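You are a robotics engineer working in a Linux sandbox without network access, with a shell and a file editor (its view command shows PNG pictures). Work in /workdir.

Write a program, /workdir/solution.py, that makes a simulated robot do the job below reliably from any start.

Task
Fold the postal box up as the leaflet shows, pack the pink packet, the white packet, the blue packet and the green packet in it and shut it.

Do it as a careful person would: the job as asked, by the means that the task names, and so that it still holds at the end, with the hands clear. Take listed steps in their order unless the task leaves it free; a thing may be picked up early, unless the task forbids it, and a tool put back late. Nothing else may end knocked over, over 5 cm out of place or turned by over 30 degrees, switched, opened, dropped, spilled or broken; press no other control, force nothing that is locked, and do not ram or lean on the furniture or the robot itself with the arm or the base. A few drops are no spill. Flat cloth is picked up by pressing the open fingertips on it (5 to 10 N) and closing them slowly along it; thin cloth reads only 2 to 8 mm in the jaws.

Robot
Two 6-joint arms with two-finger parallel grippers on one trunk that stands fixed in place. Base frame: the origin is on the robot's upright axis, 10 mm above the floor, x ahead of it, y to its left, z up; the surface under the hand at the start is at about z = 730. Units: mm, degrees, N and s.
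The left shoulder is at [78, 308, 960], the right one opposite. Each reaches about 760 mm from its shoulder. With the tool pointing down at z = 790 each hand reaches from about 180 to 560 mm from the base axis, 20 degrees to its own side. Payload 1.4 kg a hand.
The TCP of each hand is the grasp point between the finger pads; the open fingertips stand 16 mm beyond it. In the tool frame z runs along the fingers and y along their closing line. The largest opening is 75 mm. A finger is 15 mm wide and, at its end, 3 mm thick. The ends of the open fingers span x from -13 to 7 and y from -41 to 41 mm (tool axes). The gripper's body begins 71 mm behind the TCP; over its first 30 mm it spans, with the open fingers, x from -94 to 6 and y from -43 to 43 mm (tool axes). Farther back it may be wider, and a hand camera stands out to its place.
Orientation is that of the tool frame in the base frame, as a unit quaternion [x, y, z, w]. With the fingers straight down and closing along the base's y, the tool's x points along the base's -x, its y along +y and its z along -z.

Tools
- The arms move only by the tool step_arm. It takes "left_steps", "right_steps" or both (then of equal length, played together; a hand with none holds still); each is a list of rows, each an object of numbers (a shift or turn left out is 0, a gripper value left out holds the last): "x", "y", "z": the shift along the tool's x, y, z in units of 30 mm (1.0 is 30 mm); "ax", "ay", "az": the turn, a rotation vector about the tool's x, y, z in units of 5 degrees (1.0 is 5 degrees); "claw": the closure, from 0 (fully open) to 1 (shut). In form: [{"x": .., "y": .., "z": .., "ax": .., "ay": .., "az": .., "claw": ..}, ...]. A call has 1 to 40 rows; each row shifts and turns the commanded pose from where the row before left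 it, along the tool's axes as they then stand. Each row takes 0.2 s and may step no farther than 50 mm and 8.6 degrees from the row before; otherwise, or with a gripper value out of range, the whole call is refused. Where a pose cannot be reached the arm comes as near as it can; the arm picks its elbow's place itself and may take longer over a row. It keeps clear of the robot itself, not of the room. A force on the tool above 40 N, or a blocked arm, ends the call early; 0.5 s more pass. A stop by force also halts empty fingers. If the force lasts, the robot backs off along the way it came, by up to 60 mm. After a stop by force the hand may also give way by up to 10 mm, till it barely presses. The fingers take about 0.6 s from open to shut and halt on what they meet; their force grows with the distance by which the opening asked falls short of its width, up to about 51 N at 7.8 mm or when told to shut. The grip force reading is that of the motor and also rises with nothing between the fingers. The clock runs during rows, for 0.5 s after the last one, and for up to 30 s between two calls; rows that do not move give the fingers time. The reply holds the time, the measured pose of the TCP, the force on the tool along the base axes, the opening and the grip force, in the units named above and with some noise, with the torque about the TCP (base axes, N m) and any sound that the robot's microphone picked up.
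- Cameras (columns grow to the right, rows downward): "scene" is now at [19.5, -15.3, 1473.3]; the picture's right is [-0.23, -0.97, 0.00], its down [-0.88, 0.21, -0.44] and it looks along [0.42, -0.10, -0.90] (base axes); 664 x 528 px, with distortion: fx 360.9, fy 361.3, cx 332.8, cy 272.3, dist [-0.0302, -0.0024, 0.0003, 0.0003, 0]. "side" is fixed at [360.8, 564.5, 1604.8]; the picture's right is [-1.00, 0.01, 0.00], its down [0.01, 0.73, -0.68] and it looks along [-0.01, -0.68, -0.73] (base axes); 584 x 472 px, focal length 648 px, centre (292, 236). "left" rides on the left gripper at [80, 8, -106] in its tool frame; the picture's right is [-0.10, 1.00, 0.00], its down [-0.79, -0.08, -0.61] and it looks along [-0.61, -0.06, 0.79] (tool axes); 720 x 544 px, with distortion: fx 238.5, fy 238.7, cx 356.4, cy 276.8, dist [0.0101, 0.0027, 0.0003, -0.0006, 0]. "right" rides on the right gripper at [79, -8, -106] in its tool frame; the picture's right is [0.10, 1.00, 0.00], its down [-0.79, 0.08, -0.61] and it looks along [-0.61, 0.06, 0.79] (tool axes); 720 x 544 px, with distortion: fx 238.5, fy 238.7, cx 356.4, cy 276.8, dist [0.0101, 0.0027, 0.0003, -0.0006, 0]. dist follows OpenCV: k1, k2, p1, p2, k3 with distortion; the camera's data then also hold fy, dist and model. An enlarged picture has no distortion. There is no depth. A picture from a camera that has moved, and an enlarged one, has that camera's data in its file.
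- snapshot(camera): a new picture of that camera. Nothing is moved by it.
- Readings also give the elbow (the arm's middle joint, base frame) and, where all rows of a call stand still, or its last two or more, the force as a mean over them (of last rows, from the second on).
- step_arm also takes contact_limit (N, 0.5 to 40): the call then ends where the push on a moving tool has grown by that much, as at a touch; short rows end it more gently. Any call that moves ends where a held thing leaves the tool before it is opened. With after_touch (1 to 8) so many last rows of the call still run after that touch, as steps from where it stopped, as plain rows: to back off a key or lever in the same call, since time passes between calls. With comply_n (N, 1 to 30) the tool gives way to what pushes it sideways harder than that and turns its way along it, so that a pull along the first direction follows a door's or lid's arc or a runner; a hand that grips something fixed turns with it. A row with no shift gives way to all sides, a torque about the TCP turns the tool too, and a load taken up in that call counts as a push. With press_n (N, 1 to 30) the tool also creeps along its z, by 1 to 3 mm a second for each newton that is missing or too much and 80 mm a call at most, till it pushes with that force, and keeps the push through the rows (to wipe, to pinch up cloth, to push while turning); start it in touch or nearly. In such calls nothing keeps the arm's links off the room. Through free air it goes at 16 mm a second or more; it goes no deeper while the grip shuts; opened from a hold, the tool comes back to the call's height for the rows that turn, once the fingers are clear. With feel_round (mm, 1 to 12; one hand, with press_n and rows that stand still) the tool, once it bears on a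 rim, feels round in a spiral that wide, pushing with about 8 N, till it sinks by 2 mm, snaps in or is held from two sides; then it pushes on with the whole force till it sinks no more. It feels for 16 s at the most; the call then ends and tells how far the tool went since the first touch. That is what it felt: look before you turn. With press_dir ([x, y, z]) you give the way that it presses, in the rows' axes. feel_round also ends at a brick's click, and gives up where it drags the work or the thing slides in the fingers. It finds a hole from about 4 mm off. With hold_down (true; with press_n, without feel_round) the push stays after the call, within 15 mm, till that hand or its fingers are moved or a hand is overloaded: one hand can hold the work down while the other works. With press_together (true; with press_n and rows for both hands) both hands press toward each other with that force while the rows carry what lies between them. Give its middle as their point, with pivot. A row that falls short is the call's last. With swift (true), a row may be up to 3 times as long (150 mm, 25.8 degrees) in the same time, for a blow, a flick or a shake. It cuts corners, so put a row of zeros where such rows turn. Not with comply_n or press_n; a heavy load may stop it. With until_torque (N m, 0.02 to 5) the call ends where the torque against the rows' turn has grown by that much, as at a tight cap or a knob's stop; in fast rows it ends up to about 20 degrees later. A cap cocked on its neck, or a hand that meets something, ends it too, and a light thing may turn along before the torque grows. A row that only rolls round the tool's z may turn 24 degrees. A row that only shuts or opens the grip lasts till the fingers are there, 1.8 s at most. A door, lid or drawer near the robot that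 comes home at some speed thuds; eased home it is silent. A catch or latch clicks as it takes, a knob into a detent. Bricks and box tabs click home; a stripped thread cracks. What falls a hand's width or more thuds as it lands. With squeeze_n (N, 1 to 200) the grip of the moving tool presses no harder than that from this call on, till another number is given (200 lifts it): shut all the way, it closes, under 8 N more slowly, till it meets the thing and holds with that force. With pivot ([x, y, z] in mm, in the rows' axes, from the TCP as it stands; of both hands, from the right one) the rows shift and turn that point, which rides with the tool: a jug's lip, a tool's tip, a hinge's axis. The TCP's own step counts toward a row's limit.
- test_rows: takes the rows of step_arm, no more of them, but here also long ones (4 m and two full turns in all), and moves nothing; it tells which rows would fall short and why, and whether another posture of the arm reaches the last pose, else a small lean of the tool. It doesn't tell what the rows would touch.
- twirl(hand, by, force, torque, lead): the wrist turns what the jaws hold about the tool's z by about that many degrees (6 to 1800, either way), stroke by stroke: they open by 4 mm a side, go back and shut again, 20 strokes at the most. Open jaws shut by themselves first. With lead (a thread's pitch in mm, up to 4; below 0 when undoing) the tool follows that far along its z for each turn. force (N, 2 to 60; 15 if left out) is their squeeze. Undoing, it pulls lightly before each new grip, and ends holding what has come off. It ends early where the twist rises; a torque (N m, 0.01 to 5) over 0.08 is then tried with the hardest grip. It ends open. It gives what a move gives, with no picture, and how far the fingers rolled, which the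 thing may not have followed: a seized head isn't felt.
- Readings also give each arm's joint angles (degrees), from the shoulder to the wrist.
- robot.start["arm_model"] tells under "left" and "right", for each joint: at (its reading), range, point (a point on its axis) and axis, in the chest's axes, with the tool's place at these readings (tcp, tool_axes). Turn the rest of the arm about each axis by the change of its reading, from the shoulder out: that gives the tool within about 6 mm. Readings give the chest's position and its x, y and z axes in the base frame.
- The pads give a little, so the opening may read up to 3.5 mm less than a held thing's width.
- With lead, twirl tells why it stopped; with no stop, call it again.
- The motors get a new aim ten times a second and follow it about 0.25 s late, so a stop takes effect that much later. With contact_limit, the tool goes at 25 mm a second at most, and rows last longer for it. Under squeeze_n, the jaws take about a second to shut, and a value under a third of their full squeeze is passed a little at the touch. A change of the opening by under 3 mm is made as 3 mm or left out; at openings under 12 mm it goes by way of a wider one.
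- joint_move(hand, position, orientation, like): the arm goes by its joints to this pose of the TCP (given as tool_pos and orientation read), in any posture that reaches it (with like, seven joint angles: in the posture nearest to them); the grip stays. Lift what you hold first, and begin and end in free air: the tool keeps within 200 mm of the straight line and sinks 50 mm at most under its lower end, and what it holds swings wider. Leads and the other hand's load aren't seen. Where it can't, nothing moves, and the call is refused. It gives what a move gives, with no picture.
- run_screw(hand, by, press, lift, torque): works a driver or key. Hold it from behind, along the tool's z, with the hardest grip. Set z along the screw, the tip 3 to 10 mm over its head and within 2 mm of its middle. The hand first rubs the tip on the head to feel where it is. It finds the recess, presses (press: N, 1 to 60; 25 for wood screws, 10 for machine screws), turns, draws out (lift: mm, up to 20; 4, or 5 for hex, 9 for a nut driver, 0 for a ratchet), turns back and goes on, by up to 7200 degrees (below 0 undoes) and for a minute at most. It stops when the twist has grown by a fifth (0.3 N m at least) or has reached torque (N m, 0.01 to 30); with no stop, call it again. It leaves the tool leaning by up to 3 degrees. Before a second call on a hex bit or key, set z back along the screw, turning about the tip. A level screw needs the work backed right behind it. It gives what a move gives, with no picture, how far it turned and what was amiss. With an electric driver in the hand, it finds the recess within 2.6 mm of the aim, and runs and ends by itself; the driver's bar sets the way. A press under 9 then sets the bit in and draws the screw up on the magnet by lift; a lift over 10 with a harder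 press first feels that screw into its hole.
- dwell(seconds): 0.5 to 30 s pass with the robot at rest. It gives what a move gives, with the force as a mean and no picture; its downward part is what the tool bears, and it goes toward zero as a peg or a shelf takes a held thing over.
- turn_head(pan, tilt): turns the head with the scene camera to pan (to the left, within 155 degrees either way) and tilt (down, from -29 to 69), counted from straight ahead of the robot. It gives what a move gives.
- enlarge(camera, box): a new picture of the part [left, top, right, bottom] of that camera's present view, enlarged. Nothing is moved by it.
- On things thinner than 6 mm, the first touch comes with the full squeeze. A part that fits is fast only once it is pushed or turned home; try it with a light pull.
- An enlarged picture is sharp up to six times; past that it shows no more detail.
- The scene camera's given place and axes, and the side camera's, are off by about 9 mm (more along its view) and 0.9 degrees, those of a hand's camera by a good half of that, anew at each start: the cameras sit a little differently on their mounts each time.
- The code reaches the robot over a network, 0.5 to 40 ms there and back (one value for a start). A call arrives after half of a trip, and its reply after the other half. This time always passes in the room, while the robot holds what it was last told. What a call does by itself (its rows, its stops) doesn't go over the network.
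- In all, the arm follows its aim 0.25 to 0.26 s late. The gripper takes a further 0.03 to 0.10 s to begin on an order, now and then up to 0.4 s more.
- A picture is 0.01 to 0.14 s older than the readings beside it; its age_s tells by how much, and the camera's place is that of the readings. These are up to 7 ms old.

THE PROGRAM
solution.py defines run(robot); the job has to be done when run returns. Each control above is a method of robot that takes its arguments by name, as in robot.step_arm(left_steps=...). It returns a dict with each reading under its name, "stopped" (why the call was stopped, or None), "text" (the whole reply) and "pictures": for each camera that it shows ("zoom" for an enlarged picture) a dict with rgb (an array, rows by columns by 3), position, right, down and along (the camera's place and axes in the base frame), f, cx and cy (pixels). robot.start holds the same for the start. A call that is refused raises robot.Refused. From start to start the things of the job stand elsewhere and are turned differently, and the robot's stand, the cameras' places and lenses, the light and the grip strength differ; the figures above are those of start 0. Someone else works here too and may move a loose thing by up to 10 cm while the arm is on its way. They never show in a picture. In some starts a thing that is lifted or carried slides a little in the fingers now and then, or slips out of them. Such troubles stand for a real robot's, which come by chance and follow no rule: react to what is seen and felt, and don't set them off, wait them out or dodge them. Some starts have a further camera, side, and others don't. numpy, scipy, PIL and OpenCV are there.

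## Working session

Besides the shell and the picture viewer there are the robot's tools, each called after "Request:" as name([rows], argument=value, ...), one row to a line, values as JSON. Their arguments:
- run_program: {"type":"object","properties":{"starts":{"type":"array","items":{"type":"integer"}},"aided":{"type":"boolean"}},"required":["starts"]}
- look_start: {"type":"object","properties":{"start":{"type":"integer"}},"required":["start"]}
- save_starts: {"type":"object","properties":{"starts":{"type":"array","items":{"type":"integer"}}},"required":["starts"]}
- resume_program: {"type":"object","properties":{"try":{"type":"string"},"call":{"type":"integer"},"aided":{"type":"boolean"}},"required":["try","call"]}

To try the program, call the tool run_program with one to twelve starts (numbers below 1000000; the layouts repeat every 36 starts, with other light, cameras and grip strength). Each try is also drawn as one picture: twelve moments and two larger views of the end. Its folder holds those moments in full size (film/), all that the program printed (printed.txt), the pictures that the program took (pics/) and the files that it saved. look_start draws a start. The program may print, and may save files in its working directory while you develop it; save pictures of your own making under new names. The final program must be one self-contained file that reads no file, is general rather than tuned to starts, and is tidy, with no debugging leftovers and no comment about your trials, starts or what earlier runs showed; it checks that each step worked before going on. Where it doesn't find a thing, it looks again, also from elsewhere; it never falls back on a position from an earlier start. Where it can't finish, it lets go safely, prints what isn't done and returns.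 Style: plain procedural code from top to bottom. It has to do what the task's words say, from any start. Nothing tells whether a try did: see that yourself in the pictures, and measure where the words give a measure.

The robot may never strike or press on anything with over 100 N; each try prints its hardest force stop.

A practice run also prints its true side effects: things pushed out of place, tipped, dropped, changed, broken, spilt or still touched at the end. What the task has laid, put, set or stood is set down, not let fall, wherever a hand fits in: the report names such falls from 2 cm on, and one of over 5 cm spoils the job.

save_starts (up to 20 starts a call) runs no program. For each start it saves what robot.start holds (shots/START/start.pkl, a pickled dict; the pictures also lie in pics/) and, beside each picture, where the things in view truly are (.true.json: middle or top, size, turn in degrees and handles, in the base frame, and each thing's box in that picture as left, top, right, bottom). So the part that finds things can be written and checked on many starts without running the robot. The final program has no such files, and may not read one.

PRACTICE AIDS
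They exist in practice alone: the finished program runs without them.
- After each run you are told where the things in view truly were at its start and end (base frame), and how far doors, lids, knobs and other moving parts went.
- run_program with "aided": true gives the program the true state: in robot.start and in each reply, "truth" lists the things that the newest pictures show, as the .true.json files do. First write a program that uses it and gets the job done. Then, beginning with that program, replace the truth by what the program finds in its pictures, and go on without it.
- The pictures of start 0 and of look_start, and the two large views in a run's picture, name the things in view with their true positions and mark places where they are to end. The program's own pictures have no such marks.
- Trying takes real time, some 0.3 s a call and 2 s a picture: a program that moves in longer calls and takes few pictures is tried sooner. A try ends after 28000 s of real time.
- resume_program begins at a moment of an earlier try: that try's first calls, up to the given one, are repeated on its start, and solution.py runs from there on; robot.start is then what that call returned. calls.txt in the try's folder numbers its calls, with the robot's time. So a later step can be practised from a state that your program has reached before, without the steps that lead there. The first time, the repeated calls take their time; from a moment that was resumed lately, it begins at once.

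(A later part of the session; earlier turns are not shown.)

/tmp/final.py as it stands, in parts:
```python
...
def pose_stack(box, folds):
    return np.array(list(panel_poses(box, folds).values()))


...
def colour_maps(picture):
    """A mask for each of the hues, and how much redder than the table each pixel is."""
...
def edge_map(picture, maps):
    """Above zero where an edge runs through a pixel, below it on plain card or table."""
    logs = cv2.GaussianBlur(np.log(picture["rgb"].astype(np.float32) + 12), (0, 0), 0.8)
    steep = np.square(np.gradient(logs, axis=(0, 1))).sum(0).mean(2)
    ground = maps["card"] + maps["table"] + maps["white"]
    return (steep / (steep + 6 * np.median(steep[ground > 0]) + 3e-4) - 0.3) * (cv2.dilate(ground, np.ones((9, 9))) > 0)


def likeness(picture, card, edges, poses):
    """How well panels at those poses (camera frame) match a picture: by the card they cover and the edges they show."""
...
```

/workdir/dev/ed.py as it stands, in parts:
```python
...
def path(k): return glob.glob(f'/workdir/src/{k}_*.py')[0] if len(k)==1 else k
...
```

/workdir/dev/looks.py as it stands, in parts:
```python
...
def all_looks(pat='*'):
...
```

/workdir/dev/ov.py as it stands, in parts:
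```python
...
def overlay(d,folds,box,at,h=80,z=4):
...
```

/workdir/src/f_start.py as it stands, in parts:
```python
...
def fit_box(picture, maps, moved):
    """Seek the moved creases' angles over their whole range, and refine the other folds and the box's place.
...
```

```bash
cd /workdir && cat src/j_arrange.py
```

```text
# ---------------------------------------------------------------- making room

# Both arms reach round a box that stands about here, midway between them and across the way they face.
HANDY = np.array([430.0, 10.0, 78.0])


def outline_at(boxes):
    """Points along the edges of the box's panels, for each of those box poses."""
    return carry(np.reshape(boxes, (-1, 4, 4)), (pose_stack(EYE, S["folds"])[EDGE_PANEL] @ EDGES)[::5, :3, 3])


def standing_room(boxes):
    """Millimetres that the box has to spare at each pose: from other things, the robot and the table's edge."""
    points = outline_at(boxes)
    from_trunk = np.where(points[..., 2] > 25, points[..., 0] - 175, np.abs(points[..., :2]).max(-1) - 95)
    gaps = np.minimum(read_map("clear", points) - 18, from_trunk)
    return np.minimum(gaps.min(1), read_map("table", carry(boxes, [(0, 0, 0), (-70, 0, 0)])).min(1) - 65)


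def way_to(goal):
    """Box poses from here to goal: along the straight line, or bowed to one side where that lacks room."""
    line = np.array([S["box"]] + between(S["box"], goal, 25, 5))
    bulge = np.outer(np.sin(np.linspace(0, np.pi, len(line))), (0, 1, 0))
    return max((line @ shift(bow * bulge) for bow in (0, 25, -25, 50)), key=lambda way: min(standing_room(way[1:]).min(), 0))


def swept_to(goal):
    """Balls for the room that the box takes on its way to goal."""
    way = way_to(goal)
    inner = carry(way, grid((-200, -130, -60, 0, 60), (-60, 0, 60), [0]))
    return np.insert(np.concatenate([outline_at(way), inner], 1), 3, np.c_[[14] * (len(way) - 1) + [24]], 2).reshape(-1, 4)


def packets_in_way(balls):
    blocks = work_blocks()
    return [name for name in S["packets"] if not is_packed(name) and block_gaps(balls, *blocks[name]).min() < 0]


def free_spots(name, balls):
    """Spots on the table for a packet that are clear of the balls, and what each costs either hand."""
    spots = S["spots"][from_packets(S["spots"], name) > 62]
    handy = np.interp(cdist(spots, swept_to(flat_pose(*HANDY))[::3, :3]).min(1), (50, 170, 400), (20, -5, 10))
    handy += norm(spots - S["packets"][name][:3, 3], axis=1) / 50
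    costs = []
    for hand in SIDE:
        ways = (foot(hand)[:3, 3] - spots) * (1, 1, 0)
        arm = np.insert(spots + [share * ways + (0, 0, z) for share, z in ((0, 60), (0, 150), (0.2, 280), (0.5, 330))], 3, 0, -1)
        cramped = np.interp(block_gaps(arm, *S["obstacles"][0]).min(0), (40, 130), (60, 0))
        costs.append(handy + cramped + np.interp(norm(ways, axis=1), (200, 300, 560, 660, 680), (40, 0, 0, 25, 99)))
    costs = np.array(costs)
    spots, costs = spots[costs.min(0) < 70], costs[:, costs.min(0) < 70]
    free = ball_gaps(np.insert(spots, 3, 45, 1), balls[balls[:, 2] - balls[:, 3] < 45]) > 0
    return spots[free], costs[:, free]


def aside_move(name, balls):
    """The best way to put a packet down clear of the balls."""
    spots, all_costs = free_spots(name, balls)
    for _ in range(3):
        moves = []
        for (hand, costs), _ in product(zip(SIDE, all_costs), range(4)):
            if (costs < 70).any():
                i = costs.argmin()
                x, y = spots[i, :2] - foot(hand)[:2, 3]
                place = inv(S["box"]) @ flat_pose(*spots[i, :2], np.degrees(np.arctan2(y, x)))
                moves += [{**move, "cost": move["cost"] + costs[i]} for move in of_hand(hand, carry_moves(name, [place]))]
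                costs[norm(spots - spots[i], axis=1) < 60] = np.inf
        if move := choose(moves):
            return move
    return None


def shift_box(pose):
    """Note that the box, with what is packed in it, now stands at pose."""
    S["packets"] = {name: pose @ inv(S["box"]) @ own if is_packed(name) else own for name, own in S["packets"].items()}
    S["box"] = pose


def rate_place(plan, goal, needed, takers):
    """How well plan() would do with the box at goal, and the room that has to be cleared of packets for it.
    As a last resort the box shoves a packet aside that no hand can move."""
    here, packets, swept = S["box"], S["packets"], swept_to(goal)
    best, shoved = (-99, swept), set(packets_in_way(swept))
    for gone in (set(packets), shoved) if needed not in shoved else ():
        S["packets"] = {name: pose for name, pose in packets.items() if name not in gone or name == needed or is_packed(name)}
        shift_box(goal)
        move = plan()
        S["box"], S["packets"] = here, packets
        if not move:
            break
        balls = np.vstack([swept, move["balls"].reshape(-1, 4) + (0, 0, 0, 12)])
        blocking = gone & set(packets_in_way(balls)) - {needed}
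        stuck = {name for name in blocking if (free_spots(name, balls)[1][takers[name]] < 60).any(0).sum() < 30 * len(blocking) - 22}
        if stuck <= shoved:
            best = max(best, (min(move["score"], 50) - 8 * len(blocking) - 20 * len(stuck), balls), key=lambda option: option[0])
        if blocking == shoved:
            break
    return best


def standing_walls():
    return [name for name in ("left side", "right side", "front") if S["folds"][name] > 52]


def out_of_sight(boxes):
    """A cost for box poses at which the scene camera cannot see all four ears."""
    corners = carry(boxes, grid((-140, 140), (-110, 110), [0]))
    return np.interp(HIDDEN_UP_TO - corners[..., 0].min(-1), (-10, 50), (0, 30))


def best_place(plan, needed):
    """The rating of the box pose at which plan() does best, that pose, and the room to clear for it.
    Poses are tried far apart at first, and then round the best so far."""
    places = HANDY + grid(np.arange(-120, 161, 20), np.arange(-220, 161, 20), np.arange(-48, 25, 6))
    places = np.vstack([flat_numbers(S["box"]), places[(standing_room(flat_pose(*places.T)) > 0) & bool(standing_walls())]])
    boxes, scaled = flat_pose(*places.T), places * (1, 0.6, 3)
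    corners = read_map("table", carry(boxes, grid((-90, 90), (-105, 105), [0]))).min(1)
    costs = 0.15 * np.maximum(10 - corners, 0) + 0.04 * norm(scaled - HANDY * (1, 0.6, 3), axis=1) + out_of_sight(boxes)
    crowding = sum(cdist(carry(boxes, [(40, 0, 0)])[:, 0], [pose[:3, 3]])[:, 0] < 190 for pose in S["packets"].values())
    takers = {name: can_take(name) for name in S["packets"] if not is_packed(name)}
    ratings, rooms, untried = {}, {}, np.full(len(places), 200.0)
    while len(ratings) < 70 and untried.max() > 0 and max(ratings.values(), default=0) < 42 - len(ratings) / 4:
        best = max(ratings, key=ratings.get, default=0)
        near_best = len(ratings) % 20 > 11 and ratings[best] > -50
        pull = 3 * costs + 12 * crowding + near_best * norm(scaled - scaled[best], axis=1) * 0.9
        i = np.where(untried > 0, untried - pull, -np.inf).argmax() if ratings else 0
        room = standing_room(way_to(boxes[i]))
        untried[i] = 0
        if (squeeze := max(min(room[0], 0) - room.min(), 0)) < 11:
            untried = np.minimum(untried, norm(scaled - scaled[i], axis=1))
            rating, rooms[i] = rate_place(plan, boxes[i], needed, takers)
            ratings[i] = rating - costs[i] - 2 * squeeze - 4 * (i > 0)
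    best = max(ratings, key=ratings.get)
    log("place", places[best], ratings[best], len(ratings), "overhang", -corners[best])
    return ratings[best] + costs[0], boxes[best], rooms[best]


def clear_room(balls, needed):
    for _ in range(10):
        look_at_packets()
        names = [name for name in packets_in_way(balls) if name != needed]
        if move := first_found(aside_move(name, balls) for name in names):
            log("aside", move["name"], flat_numbers(S["packets"][move["name"]]), move["hand"], flat_numbers(S["box"] @ move["goal"]), round(move["score"]))
            carry_packet(move)
        elif move := first_found(choose(draw_moves(name)) for name in names if not any(can_take(name))):
            draw_packet(move)
        else:
            break


def move_box(goal):
    """Tow the box to goal by one of its standing walls, if need be in stages."""
    for _ in range(4):
        way = inv(S["box"]) @ way_to(goal)
        if norm(flat_numbers(way[-1]) * (1, 1, 3)) < 12:
            break
        move = first_found(choose(tow_moves(standing_walls(), way[1:int(share * len(way)) + 2])) for share in (1, 0.6, 0.3))
        log("tow", flat_numbers(S["box"]), move and (move["hand"], flat_numbers(S["box"] @ move["boxes"][-1]), round(move["score"])), packets_in_way(swept_to(goal)))
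        if move:
            tow(move)
            look(move["name"])


def arrange(plan, fair=25, needed=None):
    """The move that plan() chooses. Where it finds none that rates fair, the box is first given a better place,
    and packets other than the one needed are set aside."""
    move = plan()
    for _ in range(3):
        if move and move["score"] - out_of_sight(S["box"]) * (len(standing_walls()) > 1) > fair:
            break
        rating, goal, room = best_place(plan, needed)
        if rating < (move["score"] - 6 if move else -50):
            break
        clear_room(room, needed)
        move_box(goal)
        move, fair = plan(), min(fair, rating - 10)
    if not move:
        raise GiveUp("the arms find no room for the next step")
    return move
```

```bash
cd /workdir && cat dev/s; dev/s 109 110 | cut -c1-170
```

```text
#!/usr/bin/env python3
# compact view of a run's o.txt: dev/s run start [from_call]
import sys,glob,re
for d in sorted(glob.glob(f'/workdir/runs/{int(sys.argv[1]):03d}_start{sys.argv[2] if len(sys.argv)>2 else "*"}')):
    out=[];a=int(sys.argv[3]) if len(sys.argv)>3 else 0;b=int(sys.argv[4]) if len(sys.argv)>4 else 1e9
    for l in open(d+'/o.txt'):
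        m=re.match(r'\[(\d+)\] (\S+) ?(.*)',l)
        if not m or not a<=int(m[1])<=b: continue
        n,k,r=m.groups();r=re.sub(r'(\d)\.\d*',r'\1',r.replace('array','')) if k not in('look','pinch','down') else r;r=re.sub(r'[ ,]+',' ',re.sub(r"[()']",'',r)).replace('[ ','[').replace(' ]',']')
        if k in('land','CHECKPOINT','pinch') or (k=='settle' and r[:7] in('False 0','False 1')) or 'left the tool' in r or (k=='TEXT' and 'reach' in r): continue
        if k=='look':
            e=re.search(r'err (\[.*?\]|False) (\S+) (\S+) ?(.*)',r);v=[abs(float(x)) for x in e[1].strip('[]').split()] if e[1]!='False' else [0]
            f=re.sub(r'(-?\d+)/(-?\d+)',lambda m:m[1] if abs(int(m[1])-int(m[2]))<4 else m[0],e[4])
            f=re.sub(r' ?(top|inner|[LR]FE) -?\d+/-?\d+','',f) if not f.startswith(('front','LFE','RFE')) and len(f.split())>2 else f
            out.append(f+(f' ERR{e[1]}@{n}' if max(v)>2.5 else '')+(f' low{e[2]},{e[3]}' if float(e[2])<.5 or float(e[3])<.25 else '')+';')
        elif k in('lift','nip','push','lead','roll','shut'): out.append(k+r[0].upper()+r.split()[1])
        elif k=='DONE': out.append(f'<{r.split()[0]}@{n} {r.split()[-1]}s>\n' if r.split()[0] in('0','4','5','6','7','11','12') else '')
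        elif k=='tow': out.append('tow'+(' NONE' if 'None' in r else '')+(' '+r[r.rindex('['):] if not r.endswith('[]') else ''))
        elif k=='place': out.append('place'+' '.join(r.split()[:4]))
        else: out.append(f'{k}@{n} '*(k in('STOPPED','GIVEUP'))+(k+' ')*(k not in('STOPPED','GIVEUP','TEXT'))+r[:90])
    print(d[14:],' '.join(out))
109_start110 blank 65 leaflet [559 -340 -142] 131 cal left 11 27 cal right 8 18 moved [-0 -0 -0] liftR59 LS 15; liftR59 LS 23; liftR59 LS 40; nipR59 LS 57; nipR59 LS 81; 
 place[330 -50 90] 14 aside blue [465 103 53] right [370 -670 -50] 30 there blue [4 0 -1]  grip blue right 29 46 way 63 77 put blue 46 [3 2 -0] aside green [522 34 154] l
 LS 83; RS 81; place[410 -30 66] 39 tow RS 81; liftL47 inner 15; pushL41 front 46 inner 20; leadL13 STOPPED@569 out of reach approached as far as the arm can: row 6 row 6
 liftR56 flap 16; liftR56 flap 32; nipR54 flap 54; place[450 30 78] 30 tow RS 89; liftR42 RW 5; liftR42 RW 19; liftR47 RW 33; nipR58 RW 62; nipR59 RW 86; nipR59 RW 93; li
 leadR38 back 10 lid 3/-1 LBE 89/84; pushR22 back 29 lid 0 LBE 89/84; <7@955 1906s>
 place[430 -50 84] 20 tow RS 89; there pink [-1 1 -4]  grip pink right 26 44 way 34 70 put pink 43 [2 -0 2]  there white [14 1 178]  grip white left 5 22 put white 22 [25
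 shutR32 back 89 lid 89/93 flap 84 RBE 82/89 RW 108/93 LBE 83/90; <12@1091 2201s>
```

```bash
cd /workdir && for s in 110 114 135; do dev/s 109 $s; done
```

```text
109_start110 blank 65 leaflet [559 -340 -142] 131 cal left 11 27 cal right 8 18 moved [-0 -0 -0] liftR59 LS 15; liftR59 LS 23; liftR59 LS 40; nipR59 LS 57; nipR59 LS 81; nipR59 LS 81; place[390 -210 48] 39 tow LS 82; liftR58 RS 16; liftR58 RS 28; liftR59 RS 43; nipR59 RS 59; nipR59 RS 82; <0@305 484s>
 place[330 -50 90] 14 aside blue [465 103 53] right [370 -670 -50] 30 there blue [4 0 -1]  grip blue right 29 46 way 63 77 put blue 46 [3 2 -0] aside green [522 34 154] left [610 230 -7] 37 there green [-2 -1 0]  grip green left 37 41 way 16 19 put green 41 [-1 1 0] tow LS 83; leadL51 LFE 78;  place[390 -50 54] 42 tow LS 82; leadL58 RFE 78;  pushR44 LBE 86;  place[430 -30 78] 29 aside white [573 132 118] left [650 140 -15] 24 there white [-16 3 0]  aside white [573 132 118] left [650 140 -15] 24 there white [-15 3 -0]  grip white left 23 41 way 18 20 put white 41 [-0 3 0] tow RS 82; pushR42 RBE 85; <4@475 1068s>
 LS 83; RS 81; place[410 -30 66] 39 tow RS 81; liftL47 inner 15; pushL41 front 46 inner 20; leadL13 STOPPED@569 out of reach approached as far as the arm can: row 6 row 6: the arm would meet the other a front 29 inner 20; rollL31 STOPPED@593 stopped in row 2 left hand: the force on the tool passed its limit at 40 N the readings ar STOPPED@601 stopped in row 3 right hand: the force on the tool passed its limit at 40 N the readings a seat 14 3 75 seat 14 3 79 heard: click click seat 13 2 80 front 90 inner 102; <5@636 1364s>
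 liftR56 flap 16; liftR56 flap 32; nipR54 flap 54; place[450 30 78] 30 tow RS 89; liftR42 RW 5; liftR42 RW 19; liftR47 RW 33; nipR58 RW 62; nipR59 RW 86; nipR59 RW 93; liftR58 LW 16; liftR58 LW 27; liftR59 LW 30/39; liftR59 LW 58; nipR59 LW 90; <6@906 1799s>
 leadR38 back 10 lid 3/-1 LBE 89/84; pushR22 back 29 lid 0 LBE 89/84; <7@955 1906s>
 place[430 -50 84] 20 tow RS 89; there pink [-1 1 -4]  grip pink right 26 44 way 34 70 put pink 43 [2 -0 2]  there white [14 1 178]  grip white left 5 22 put white 22 [256 -249 8] there white [14 -2 -0]  grip white left 20 41 way 29 78 put white 41 [1 1 0]  there blue [-3 0 0]  grip blue right 57 45 way 54 164 put blue 45 [-0 2 2]  there green [7 0 178]  grip green left 31 41 way 27 77 put green 41 [1 2 1] <11@1031 2082s>
 shutR32 back 89 lid 89/93 flap 84 RBE 82/89 RW 108/93 LBE 83/90; <12@1091 2201s>

109_start114 blank 67 leaflet [570 -208 -139] 130 cal left 11 30 cal right 9 23 moved [-0 -0 0] liftR59 LS 19; liftR59 LS 31/27; nipR59 LS 57; nipL58 LS 82; place[390 -110 54] 33 aside white [397 194 155] left [530 360 7] 44 there white [-3 2 0]  grip white left 44 42 way 26 36 put white 42 [-2 0 -0] tow LS 82; liftR57 RS 18; liftR55 RS 28; liftR59 RS 41; nipR59 RS 61; nipR59 RS 82; <0@277 455s>
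 place[350 30 78] 31 aside green [548 97 56] left [630 330 3] 52 there green [-0 -4 1]  grip green left 51 41 way 35 19 put green 41 [0 -1 1] tow LS 81; leadL52 LFE 76;  leadL50 RFE 79;  pushR44 LBE 86;  place[470 -50 42] 41 aside blue [626 156 94] left [620 240 -6] 28 there blue [-9 -0 2]  grip blue left 27 46 way 30 27 put blue 46 [-3 0 0] tow LS 82; leadL52 RBE 83; <4@418 843s>
 liftL35 inner 14; place[370 30 78] 33 tow RS 81; pushL40 front 48 inner 19/13; place[450 70 72] 33 aside pink [476 254 163] left [460 280 -2] 57 there pink [-2 -0 -179]  grip pink left 57 43 way 6 17 put pink 43 [-0 0 0] tow  RS 81; leadL38 front 35 top 47/55 inner 23/12; rollL36 STOPPED@554 stopped in row 5 left hand: the force on the tool passed its limit at 53 N the readings ar seat 15 8 69 seat 15 4 77 heard: click click seat 15 3 79 front 91 inner 102; <5@582 1239s>
 liftR54 flap 17; liftR51 flap 32; nipR59 flap 58; place[530 70 54] 40 tow RS 89; liftR55 RW 19; liftR58 RW 33; nipR59 RW 68; nipR59 RW 91; liftR42 LW 16; liftR53 LW 29/33; nipR59 LW 74; nipR59 LW 94; <6@800 1588s>
 leadR39 back 10 lid 6/-1 flap 52/56; pushR23 back 30 lid 1 flap 46/56 LBE 90/85; <7@849 1687s>
 there pink [3 -0 0]  grip pink left 57 43 way 21 68 put pink 43 [-0 1 3]  there white [2 -0 -4]  grip white left 42 41 way 28 67 put white 41 [-0 1 3]  there blue [6 1 -1]  grip blue left 41 45 way 12 69 put blue 45 [-1 1 3]  there green [6 -1 178]  grip green left 34 41 way 24 77 put green 41 [0 2 1] <11@901 1786s>
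 shutR41 back 93/87 lid 87/93 flap 42/87 RBE 84/89 RW 106/91 LBE 84/90; <12@962 1899s>

109_start135 blank 60 leaflet [349 -470 -133] 112 cal left 10 26 cal right 11 33 moved [-0 -0 -0] liftR56 LS 17; liftR58 LS 25; liftR56 LS 41; nipR42 LS 60; nipR36 LS 81; place[390 -170 42] 25 aside pink [484 22 57] right [480 100 43] 28 there pink [0 1 -1]  grip pink right 27 43 way 17 19 put pink 43 [-2 -0 -1] tow LS 81; liftR44 RS 16; liftR45 RS 26; liftR52 RS 37; nipR59 RS 57; nipR59 RS 78; nipR59 RS 81; <0@316 518s>
 place[350 -30 84] 20 aside pink [482 97 43] left [570 170 -14] 32 there pink [1 0 -1]  grip pink left 32 43 way 30 19 put pink 43 [-2 1 -0] tow LS 81; leadL47 LFE 77;  leadL29 RFE 80;  pushR44 LBE 84;  place[470 -170 30] 22 aside white [622 -207 107] right [700 -240 5] 19 there white [-4 -0 -2]  grip white right 18 42 way 35 28 put white 42 [0 2 -3] aside green [643 -76 42] right [610 -300 -0] -5 there green [-3 -0 4]  grip green right -5 41 way 19 28 put green 41 [1 1 -2] tow LS 81; leadL52 RBE 82; <4@469 1120s>
 place[370 -110 60] 39 tow LS 82; liftL51 inner 16/12; pushL39 front 48 inner 20/14; leadL25 front 40 inner 21/12; place[430 -50 60] 33 tow front 37/41 inner 21/12 RS 82; rollL40 seat 14 4 78 heard: click click seat 14 4 81 front 90 inner 102/98; <5@615 1421s>
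 liftR40 flap 22/17; liftR42 flap 35; nipR48 flap 57; place[550 -50 36] 30 aside blue [588 83 24] left [650 100 -18] -28 there blue [-1 -1 -3]  grip blue left -28 48 way 23 28 put blue 48 [-0 0 1] tow RS 89; liftR35 RW 14 ERR[-0.6 -2.7 -0.9]@708; liftR50 RW 24; liftR58 RW 36; nipR59 RW 67; nipR59 RW 87; liftR31 LW 15; liftR41 LW 30/26; nipR58 LW 46/36; nipR59 LW 84; nipR59 LW 94; <6@880 1820s>
 place[450 10 72] 33 tow  LS 89; leadR45  back 11 lid 3/-1; pushR9  back 31 lid 0 LBE 89/84 ERR[-3.2 -1.2 -0.7]@938; <7@938 1953s>
 there pink [0 -0 -1]  grip pink left 54 43 way 23 69 put pink 43 [0 2 2]  there white [9 3 0]  grip white right 22 42 way 29 78 put white 42 [-1 2 -0]  place[430 -50 72] -104 draw blue 38 [647 97 -6] [604 112 12] there blue [-8 -4 89]  place[430 -50 72] -104 draw blue 39 [648 97 -7] [604 112 12] there blue [-8 -3 91]  place[430 -50 72] -104 draw blue 39 [648 97 -7] [604 112 12] there blue [-8 -5 90]  place[430 -50 72] -104 draw blue 39 [648 97 -7] [604 112 12] there blue [2 -0 5]  there blue [6 -1 3]  grip blue left 34 46 way 16 77 put blue 46 [-0 0 1]  there green [1 0 -2]  grip green right 14 41 way 29 77 put green 41 [1 0 -0] faint scene green 60 <11@1018 2117s>
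 shutR39  back 91/87 lid 88/93 flap 57/87 RBE 85/89 RW 78/88 LBE 84/89; <12@1081 2234s>
```

```bash
cd /workdir && cat src/i_pack.py
```

```text
# ---------------------------------------------------------------- the packets

def is_packed(name):
    return (np.abs((inv(S["box"]) @ S["packets"][name])[:2, 3]) < (85, 100)).all()


def from_packets(points, but):
    """How far points lie from the nearest packet other than the one named."""
    balls = np.insert(np.reshape(points, (-1, 3)) * (1, 1, 0), 3, 0, 1)
    blocks = work_blocks()
    gaps = [block_gaps(balls, *blocks[name]) for name in S["packets"] if name != but]
    return np.min([np.full(len(balls), 999), *gaps], 0).reshape(np.shape(points)[:-1])


def free_slots(name):
    """Places in the box for a packet, clear of the others and of where the wings and the flap will go."""
    for places in (grid((-46, 24), (-44, 44), [90]), grid((-55, -38, 15, 32), (-52, -35, 35, 52), [90]),
                   grid((-40, -10, 20), (-60, -30, 0, 30, 60), (0, 90))):
        slots = flat_pose(*places.T)
        gaps = from_packets(carry(S["box"] @ slots, grid(np.linspace(-36, 36, 5), (-23, 0, 23), [0])), name).min(1)
        if gaps.max() > 5:
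            break
    return slots[gaps >= min(gaps.max(), 5)]


def carry_moves(name, goals):
    """Take a packet by its long sides and set it down at one of the goals (box frame)."""
    start = inv(S["box"]) @ S["packets"][name]
    width = PACKETS[name][1]
    moves = []
    for heading, lean, roll, skew in product((0, 180), (-42, -28, -14, 0, 15, 28), (0, -14, 14), (0, -18, 18)):
        grip = shift(0, 0, 2.5 + abs(roll) * 0.55) @ turn(0, roll) @ pointing(heading, lean) @ shift(lean / 8, 0, 0)
        grip[2, 3] -= lean / 8 * np.sin(np.radians(lean))
        take = start @ turn(2, skew) @ grip
        for hand, goal, flip in product(SIDE, goals, (0, 180)):
            put = goal @ turn(2, flip) @ grip
            tips = shift(np.outer((55, 0, 85, 85, 0, 0, 70), (0, 0, 1))) @ np.array([take] * 3 + [put] * 4)
            moves.append(make_move(hand, tips, (75, 75, width, width, width, width + 14, width + 14), ("table", "floor", name),
                                   abs(lean + 5) / 4 + abs(roll) + abs(skew) * 0.8, goal=goal, name=name))
    return moves


def can_take(name):
    """For either hand, whether it can take the packet where it lies."""
    moves = carry_moves(name, [inv(S["box"]) @ S["packets"][name]])
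    return [choose(of_hand(hand, moves)) is not None for hand in SIDE]


def low_way(move):
    """Joint angles that carry the gripped packet to its goal, round things rather than over them, or None."""
    hand, half = move["hand"], np.array(PACKETS[move["name"]]) / 2
    load = placed(inv(move["tips"][4]) @ move["goal"], np.insert(grid((-1, 0, 1), (-1, 1), [0]) * (half - 9) + (0, 0, 11), 3, 11, 1))
    tips = tip_pose(hand, joint_line(move["path"][1], move["path"][4], 1.5))
    tips[:, 2, 3] = np.linspace(*tips[[0, -1], 2, 3], len(tips))
    detours, heights = np.arange(-100, 251, 25), np.array([14, 24, 40, 54, 64, 76, 95, 125, 160, 195, 240])
    inward = unit((foot(hand) - tips)[:, :3, 3] * (1, 1, 0))
    poses = np.array([shift(detour * inward + np.outer(heights, (0, 0, 1))[:, None]) @ tips for detour in detours])
    qs = tip_joints(hand, poses)
    spare = np.array([spare_room(np.concatenate([robot_balls(hand, q, 2 * half[1]), placed(pose, load)], -2), work_blocks())
                      for q, pose in zip(qs, poses)])
    free = (joint_room(qs) > 1) & (spare > 18)
    levels = free.argmax(1)
    ways = [(np.inf if detour else 0, []) for detour in detours]
    for costs in np.where(free.any(1), heights[levels] ** 2, np.inf).T + 5 * np.abs(detours):
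        ways = [min((total + cost, way + [j]) for total, way in ways[max(j - 1, 0):j + 2]) for j, cost in enumerate(costs)]
    total, way = ways[list(detours).index(0)]
    steps = np.arange(len(way))
    path = qs[way, ndimage.maximum_filter1d(levels[way, steps], 3), steps]
    return path[joint_room(path) > 0] if total < np.inf else None


def lies_there(move):
    """Go to the move's first pose, and tell by the hand's camera whether the packet still lies where it did.
    Two cameras that keep differing are granted more and more."""
    hand, name = move["hand"], move["name"]
    park(OTHER[hand])
    begin_move(move)
    before = S["packets"][name]
    missed = spot_packets(hand, [name], 0.3)
    x, y, yaw = flat_numbers(inv(before) @ S["packets"][name])
    log("there", name, np.r_[x, y, yaw], missed or "")
    off = 35 if missed else max(np.hypot(x, y), 46 * abs(np.sin(np.radians(yaw))))
    S["doubts"] = 0 if off < 16 + 10 * S["doubts"] else S["doubts"] + 1
    return S["doubts"] == 0


def carry_packet(move):
    """Where the grip fails or the packet slips out, the hand comes away empty and the next look tells the rest."""
    hand, name = move["hand"], move["name"]

    def holding():
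        return abs(S["width"][hand] - PACKETS[name][1]) < 12

    if not lies_there(move):
        return
    go_through(move, 1, 1, 8)
    set_jaws(hand, 0, squeeze_n=16)
    log("grip", name, hand, move["score"], S["width"][hand])
    if holding():
        start = S["packets"].pop(name)
        way = low_way(move)
        log("way", way is not None and (len(way), round(tip_pose(hand, way)[:, 2, 3].max())))
        if way is None:
            S["packets"][name] = start
            S["shunned"].append((hand, move["path"][4]))
        elif follow(hand, joint_path([S["q"][hand], *way], 2), carrying=True) and holding():
            slide(hand, S["box"] @ move["tips"][4], 5, carrying=True)
            S["packets"][name] = S["box"] @ move["goal"]
    log("put", name, S["width"][hand], here(hand) - move["tips"][4][:3, 3])
    set_jaws(hand, max(move["widths"][5], S["width"][hand] + 8))
    slide(hand, shift(0, 0, max(78 - tip_pose(hand)[2, 3], 5)) @ tip_pose(hand))


def draw_moves(name):
    """Hook the shut fingertips over a packet's far edge and draw it toward an arm."""
    packet, half = work_blocks()[name]
    middle = np.r_[packet[:2, 3], max(2 * half[2] - 15, 7)]
    rim = outline_at(S["box"])[0] * (1, 1, 0)
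    edges = carry(LIES, FINGER_EDGES)
    lowest = edges[np.arange(len(LIES)), edges[..., 2].argmin(1)]
    all_lies = (shift(-lowest * (0, 0, 1)) @ LIES)[norm(lowest, axis=1) < 10]
    moves = []
    for hand, swerve in product(SIDE, range(-75, 76, 15)):
        out = (middle - foot(hand)[:3, 3]) * (1, 1, 0)
        away = carry(turn(2, swerve), unit(out))
        lies = all_lies[joint_room(tip_joints(hand, shift(middle + 45 * away) @ all_lies)) > 2][:60]
        beyond = np.arange(90, 10, -3)
        points = carry(lies, FINGER_EDGES)[:, None] + middle + np.outer(beyond, away)[:, None]
        meets = beyond[(block_gaps(np.insert(points, 3, 0, -1), packet, half).min(-1) < 0).argmax(1)]
        skew = np.degrees(np.arccos(np.abs(away @ packet[:3, :3]).max()))
        for far in (140, 100, 50):
            way = middle - np.outer(np.linspace(0, far, 7), away)
            gaps = np.min([read_map("clear", way), read_map("table", way), from_packets(way, name), cdist(way * (1, 1, 0), rim).min(1)], 0)
            if norm(out) > 350 and gaps.min() >= min(gaps[0] - 4, 42):
                gain = min(far * np.cos(np.radians(swerve)), max(norm(out) - 540, 0)) / 3 + min(gaps[-1], 75) / 2
                places = way[[0, 0, 0, 1, 2, 3, 4, 5, 6, 6]] + np.outer([50, 22, *[0] * 7, 50], (0, 0, 1)) + np.outer([0, 9, 9, *[0] * 6, 25], away)
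                moves += [make_move(hand, inv(S["box"]) @ shift(places + meet * away) @ lie, 0, ("table", name),
                                    20 * (1 + lie[2, 2]) + 25 * abs(np.cross(away, lie[:3, 2])[2]) + skew / 3 + 50 - gain, name=name)
                          for lie, meet in zip(lies, meets) if meet < 80]
    return moves


def draw_packet(move):
    log("draw", move["name"], move["score"], flat_numbers(S["packets"][move["name"]]), (S["box"] @ move["tips"][-2])[:3, 3])
    if lies_there(move):
        bear_through(move, 1, 8)
        go_through(move, 9, 9, 8)
```

```bash
cd /workdir && dev/s 109 117 560 1200; cat dev/t_folds.py; cat dev/looks.py; cat dev/ov2.py; grep -n "def likeness" -A32 src/c_camera.py; grep -n "def edge_map" -A16 src/c_camera.py
```

```text
109_start117 front 47 top 6/1 inner 20; place[430 10 72] 22 tow  RS 83; leadL18 front 35 inner 21; rollL42 STOPPED@620 out of reach approached as far as the arm can: row 1 row 1: the arm cant take that pose fr seat 14 4 77 heard: click click seat 14 4 79 front 90 inner 102 LBE 91/87; <5@647 1242s>
 liftR59 flap 0; liftR59 flap 19/15 LBE 91/87; liftR59 flap 29/25 LBE 91/86; liftR59 flap 40; nipR59 flap 55/51; place[510 30 60] 40 tow flap 55/51 RS 89; liftR48 flap 55/51 RW 24; liftR58 RW 35; nipR59 RW 70; nipR59 RW 91; place[410 50 72] 44 tow flap 55/51 RS 89; liftR59 flap 55/51 LW 0; liftR59 LW 17; liftR59 LW 27/31; liftR59 LW 21/44; liftR59 LW 12/53; liftR53 LW 12/53; liftR52 LW 10/53; liftR46 LW 10/53; liftR42 LW 11/53; liftR42 LW 10/54; liftR34 LW 10/54; liftR32 flap 55/51 LW 11/54; liftR31 flap 55/51 LW 12/54; place[390 -10 78] 40 tow RS 89 LW 12/54; liftR47 LW 58; nipR58 LW 92; <6@1098 1966s>
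 leadR38 back 13 lid 0 RBE 92/83; pushR29 back 28 lid 0 RBE 90/83; <7@1147 2055s>
 there pink [2 -1 -2]  grip pink left 57 43 way 32 68 put pink 43 [0 1 4]  there white [1 -1 -0]  grip white left 58 41 way 28 66 put white 41 [0 1 1]  place[430 10 78] 19 tow front 90; there blue [-8 -2 -0]  grip blue left 23 46 way 36 78 put blue 46 [-0 1 3] 
exec(open('/workdir/dev/harness.py').read())
sys.path.insert(0,'/workdir/dev')
from looks import all_looks
L=sum([all_looks(p) for p in sys.argv[1].split(',')],[])
errs={};t0=time.time()
for i,d in enumerate(L):
    S.update(scene=d['scene'],box=d['box'],folds=dict(d['folds']));p=d['picture'];maps=colour_maps(p)
    moved=[m for m in d['moved'] if m!='top']
    S['packets']={};fits=[]
    for o in [{}]+([LOCKED,SPRUNG] if 'front' in moved and d['folds']['inner']>30 else []):
        S['folds']={**d['folds'],**o};fits.append(fit_box(p,maps,moved))
    _,S['box'],S['folds']=max(fits,key=lambda f:f[0])
    for k,v in zip('xyw',flat_numbers(inv(d['truebox'])@S['box'])): errs.setdefault(k,[]).append(v)
    tr=dict(d['true']);f=dict(S['folds'])
    for x in (tr,f): x['inner']=x.get('inner',0)+x.pop('top',0)
    for k in tr:
        if tr[k]>1 or f[k]>1 or k in moved: errs.setdefault(short(k)+'*'*(k in moved),[]).append(f[k]-tr[k])
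    bad=[k for k in tr if abs(f[k]-tr[k])>4 and not ("front ear" in k and tr["front"]>85)]
    if bad: print(i,d['run'],d['n'],' '.join(f"{short(k)}{'*'*(k in moved)} {d['folds'][k]:.0f}>{f[k]:.0f}/{tr[k]:.0f}" for k in bad))
print({k:f'{np.mean(v):.1f}±{np.std(v):.1f}' for k,v in errs.items()},(time.time()-t0)/len(L))
import glob,pickle
def all_looks(pat='*'):
    out=[]
    for p in sorted(glob.glob(f'/workdir/runs/{pat}/looks.pkl')):
        with open(p,'rb') as f:
            while True:
                try: d=pickle.load(f)
                except Exception: break
                d['run']=p.split('/')[-2];out.append(d)
    return out
from ov import *
ims=[]
for a in sys.argv[1:]:
    r,n,*at=a.split(',');d=[d for d in all_looks(r+'*') if d['n']==int(n)][0];at=list(map(int,at)) or (60,0,30)
    S.update(scene=d['scene'],box=d['box'],folds=dict(d['folds']),packets={});p=d['picture'];maps=colour_maps(p)
    card=maps["card"] - maps["table"] - maps["white"];edges=edge_map(p,maps)
    lk=lambda b,f:likeness(p,card,edges,pose_stack(inv(S['scene'])@b,f))
    b0=S['box'];_,S['box'],S['folds']=fit_box(p,maps,[m for m in d['moved'] if m!='top']);tf={**d['folds'],**d['true']}
    r=differential_evolution(lambda x:-lk(d['truebox']@flat_pose(*x),tf),[(-6,6),(-6,6),(-1.5,1.5)],maxiter=15,popsize=8,polish=False,tol=0)
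    print(a,'search',flat_numbers(inv(d['truebox'])@b0),'found',flat_numbers(inv(d['truebox'])@S['box']),round(lk(S['box'],S['folds'])),'true',r.x,round(-r.fun))
    ims.append(overlay(d,S['folds'],S['box'],at,150,2))
cv2.imwrite('/tmp/a.png',np.vstack([np.hstack(ims[i:i+3]) for i in range(0,len(ims),3)])[...,::-1])
110:def likeness(picture, card, edges, poses):
111-    """How well panels at those poses (camera frame) match a picture: by the card they cover and the edges they show."""
112-    cover = np.zeros(card.shape, np.uint8)
113-    for pose, outline in zip(poses, OUTLINES):
114-        layers = np.int32(16 * to_pixels(picture, carry(pose, outline)))
115-        cv2.polylines(cv2.fillPoly(cover, layers[:1], 1, shift=4), layers, True, 1, shift=4)
116-    frames = poses[EDGE_PANEL[CUT]] @ EDGES[CUT]
117-    frames = frames[(panel_hits(poses, frames[:, :3, 3]) > 0.996).all(0)]
118-    lines = cv2.morphologyEx(cover, cv2.MORPH_GRADIENT, None)
119-    cv2.polylines(lines, np.int32(16 * to_pixels(picture, carry(frames, [(-2, 0, 0), (2, 0, 0)]))), False, 1, 2, shift=4)
120-    return sum(weight * cv2.mean(values, mask)[0] * cv2.countNonZero(mask) for values, mask, weight in ((card, cover, 0.15), (edges, lines, 0.4)))
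121-
122-
123-def hand_camera(hand, q, cal=None):
124-    """True pose of a hand's camera in the table frame."""
125-    cal = S["cal"][hand] if cal is None else cal
126-    return true_frames(hand, q, cal)[-1] @ S["mount"][hand] @ motion(cal[18:24])
127-
128-
129-def fit_arm(hand, sights):
130-    """Calibrate an arm from (joint readings, picture, traced rim, panel poses) of several views."""
131-    qs = np.array([sight[0] for sight in sights])
132-
133-    def errors(x):
134-        cameras = inv(hand_camera(hand, qs + np.c_[x[24:] * 0.12, np.zeros((len(qs), 5))],
135-                                  CAL_MEAN + CAL_SPREAD * x[:24]))
136-        return np.concatenate([rim_errors(picture, camera @ poses, traced) / 0.6
137-                               for camera, (_, picture, traced, poses) in zip(cameras, sights)] + [x])
138-
139-    fit = least_squares(errors, np.r_[(S["cal"][hand] - CAL_MEAN) / CAL_SPREAD, np.zeros(len(qs))], method="lm")
140-    S["cal"][hand] = CAL_MEAN + CAL_SPREAD * fit.x[:24]
141-    return 0.6 * np.sqrt(np.mean(fit.fun[:-len(fit.x)] ** 2))
142-
102:def edge_map(picture, maps):
103-    """Above zero where an edge runs through a pixel, below it on plain card or table."""
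104-    logs = cv2.GaussianBlur(np.log(picture["rgb"].astype(np.float32) + 12), (0, 0), 0.8)
105-    steep = np.square(np.gradient(logs, axis=(0, 1))).sum(0).mean(2)
106-    ground = maps["card"] + maps["table"] + maps["white"]
107-    return (steep / (steep + 6 * np.median(steep[ground > 0]) + 3e-4) - 0.3) * (cv2.dilate(ground, np.ones((9, 9))) > 0)
108-
109-
110-def likeness(picture, card, edges, poses):
111-    """How well panels at those poses (camera frame) match a picture: by the card they cover and the edges they show."""
112-    cover = np.zeros(card.shape, np.uint8)
113-    for pose, outline in zip(poses, OUTLINES):
114-        layers = np.int32(16 * to_pixels(picture, carry(pose, outline)))
115-        cv2.polylines(cv2.fillPoly(cover, layers[:1], 1, shift=4), layers, True, 1, shift=4)
116-    frames = poses[EDGE_PANEL[CUT]] @ EDGES[CUT]
117-    frames = frames[(panel_hits(poses, frames[:, :3, 3]) > 0.996).all(0)]
118-    lines = cv2.morphologyEx(cover, cv2.MORPH_GRADIENT, None)
```

```bash
cd /workdir/dev && grep -n "look" ../runs/109_start117/o.txt | grep LW | head -8 | cut -c1-120; cat ov.py; python3 - <<'E'
import sys
sys.path.insert(0,'/workdir/dev')
from looks import all_looks
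L=all_looks('109_start117')
print([(d['n'],round(d['true'].get('left wing',0))) for d in L if 'left wing' in d['moved']])
E
```

```text
143:[853] look [410.  51.  72.] err [-1.6 -0.9  0. ] 0.97 1.00 flap 55/51 LW 0/0
146:[872] look [408.  53.  71.] err [-0.7 -0.4 -0.4] 0.97 1.00 LW 17/19
149:[890] look [405.  58.  70.] err [-0.6 -0.8  0.2] 0.96 1.00 LW 27/31
152:[908] look [401.  65.  68.] err [-0.4 -0.9 -0.6] 0.97 1.00 LW 21/44
155:[924] look [401.  64.  68.] err [-1.1 -0.4 -0.6] 0.96 1.00 LW 12/53
158:[940] look [404.  63.  68.] err [-1.  -1.  -0.4] 0.96 1.00 LW 12/53
161:[956] look [405.  63.  69.] err [-1.4 -0.9 -0.4] 0.96 1.00 LW 10/53
164:[972] look [405.  63.  69.] err [-1.4 -1.1 -0.3] 0.96 1.00 LW 10/53
exec(open('/workdir/dev/harness.py').read())
sys.path.insert(0,'/workdir/dev')
from looks import all_looks
def overlay(d,folds,box,at,h=80,z=4):
    p=d['picture'];view=inv(d['scene'])@box
    x,y=to_pixels(p,carry(view,at)).astype(int)
    im=np.pad(p['rgb'],((400,400),(400,400),(0,0)))[y+400-h:y+400+h,x+400-h:x+400+h]
    im=np.clip(cv2.resize(im,None,fx=z,fy=z,interpolation=cv2.INTER_CUBIC)*(140/np.median(im)),0,255).astype(np.uint8)
    poses=pose_stack(view,folds);fr=poses[EDGE_PANEL]@EDGES
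    for dz,col in ((1.5,(255,0,0)),(-1.5,(0,0,255))):
        P=(fr@(0,0,dz,1))[:,:3];ok=(panel_hits(poses,P)>0.996).all(0)
        for u,v in ((to_pixels(p,P[ok])-(x-h,y-h)+.5)*z-.5): cv2.circle(im,(int(round(u)),int(round(v))),1,col,-1)
    return im
if __name__=='__main__':
    L=all_looks(sys.argv[1]);ims=[]
    for a in sys.argv[2:]:
        i,*at=map(int,a.split(','));d=L[i]
        S.update(scene=d['scene'],box=d['box'],folds={**d['folds'],**d['true']});p=d['picture'];maps=colour_maps(p)
        S["box"], agreement = search_box(p, maps, flat_numbers(S["box"]) + grid((-20, 0, 20), (-20, 0, 20), (-6, 0, 6)))
        fit_box(p,maps,(14,8,5,4));ims.append(overlay(d,S['folds'],S['box'],at))
    cv2.imwrite('/tmp/a.png',np.vstack([np.hstack(ims[i:i+3]) for i in range(0,len(ims),3)])[...,::-1])
[(853, 0), (872, 19), (890, 31), (908, 44), (924, 53), (940, 53), (956, 53), (972, 53), (988, 53), (1004, 54), (1021, 54), (1037, 54), (1053, 54), (1078, 55), (1098, 91)]
```

```bash
cd /workdir/dev && cat > q_.py <<'E'
from ov import *
L=all_looks('109_start117');ims=[]
for n in (872,908,924):
    d=[d for d in L if d['n']==n][0]
    S.update(scene=d['scene'],box=d['box'],folds=dict(d['folds']),packets={});p=d['picture'];maps=colour_maps(p)
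    card=maps["card"] - maps["table"] - maps["white"];edges=edge_map(p,maps)
    lk=lambda b,f:likeness(p,card,edges,pose_stack(inv(S['scene'])@b,f))
    _,B,F=fit_box(p,maps,['left wing'])
    print(n,[(a,round(lk(B,{**F,'left wing':a})-lk(B,F))) for a in range(0,100,6)])
    ims.append(overlay(d,{**F,'left wing':d['true']['left wing']},B,(-230,-110,10),130,2))
cv2.imwrite('/tmp/a.png',np.hstack(ims)[...,::-1])
E
python3 q_.py
```

```text
872 [(0, -260), (6, -164), (12, -49), (18, -1), (24, -23), (30, -48), (36, -59), (42, -46), (48, -25), (54, -59), (60, -162), (66, -271), (72, -331), (78, -391), (84, -464), (90, -554), (96, -646)]
908 [(0, -292), (6, -201), (12, -85), (18, -6), (24, -4), (30, -22), (36, -23), (42, -8), (48, -15), (54, -99), (60, -205), (66, -278), (72, -353), (78, -425), (84, -513), (90, -609), (96, -702)]
924 [(0, -221), (6, -68), (12, 1), (18, -46), (24, -106), (30, -136), (36, -134), (42, -102), (48, -58), (54, -6), (60, -86), (66, -237), (72, -324), (78, -396), (84, -482), (90, -572), (96, -661)]
```

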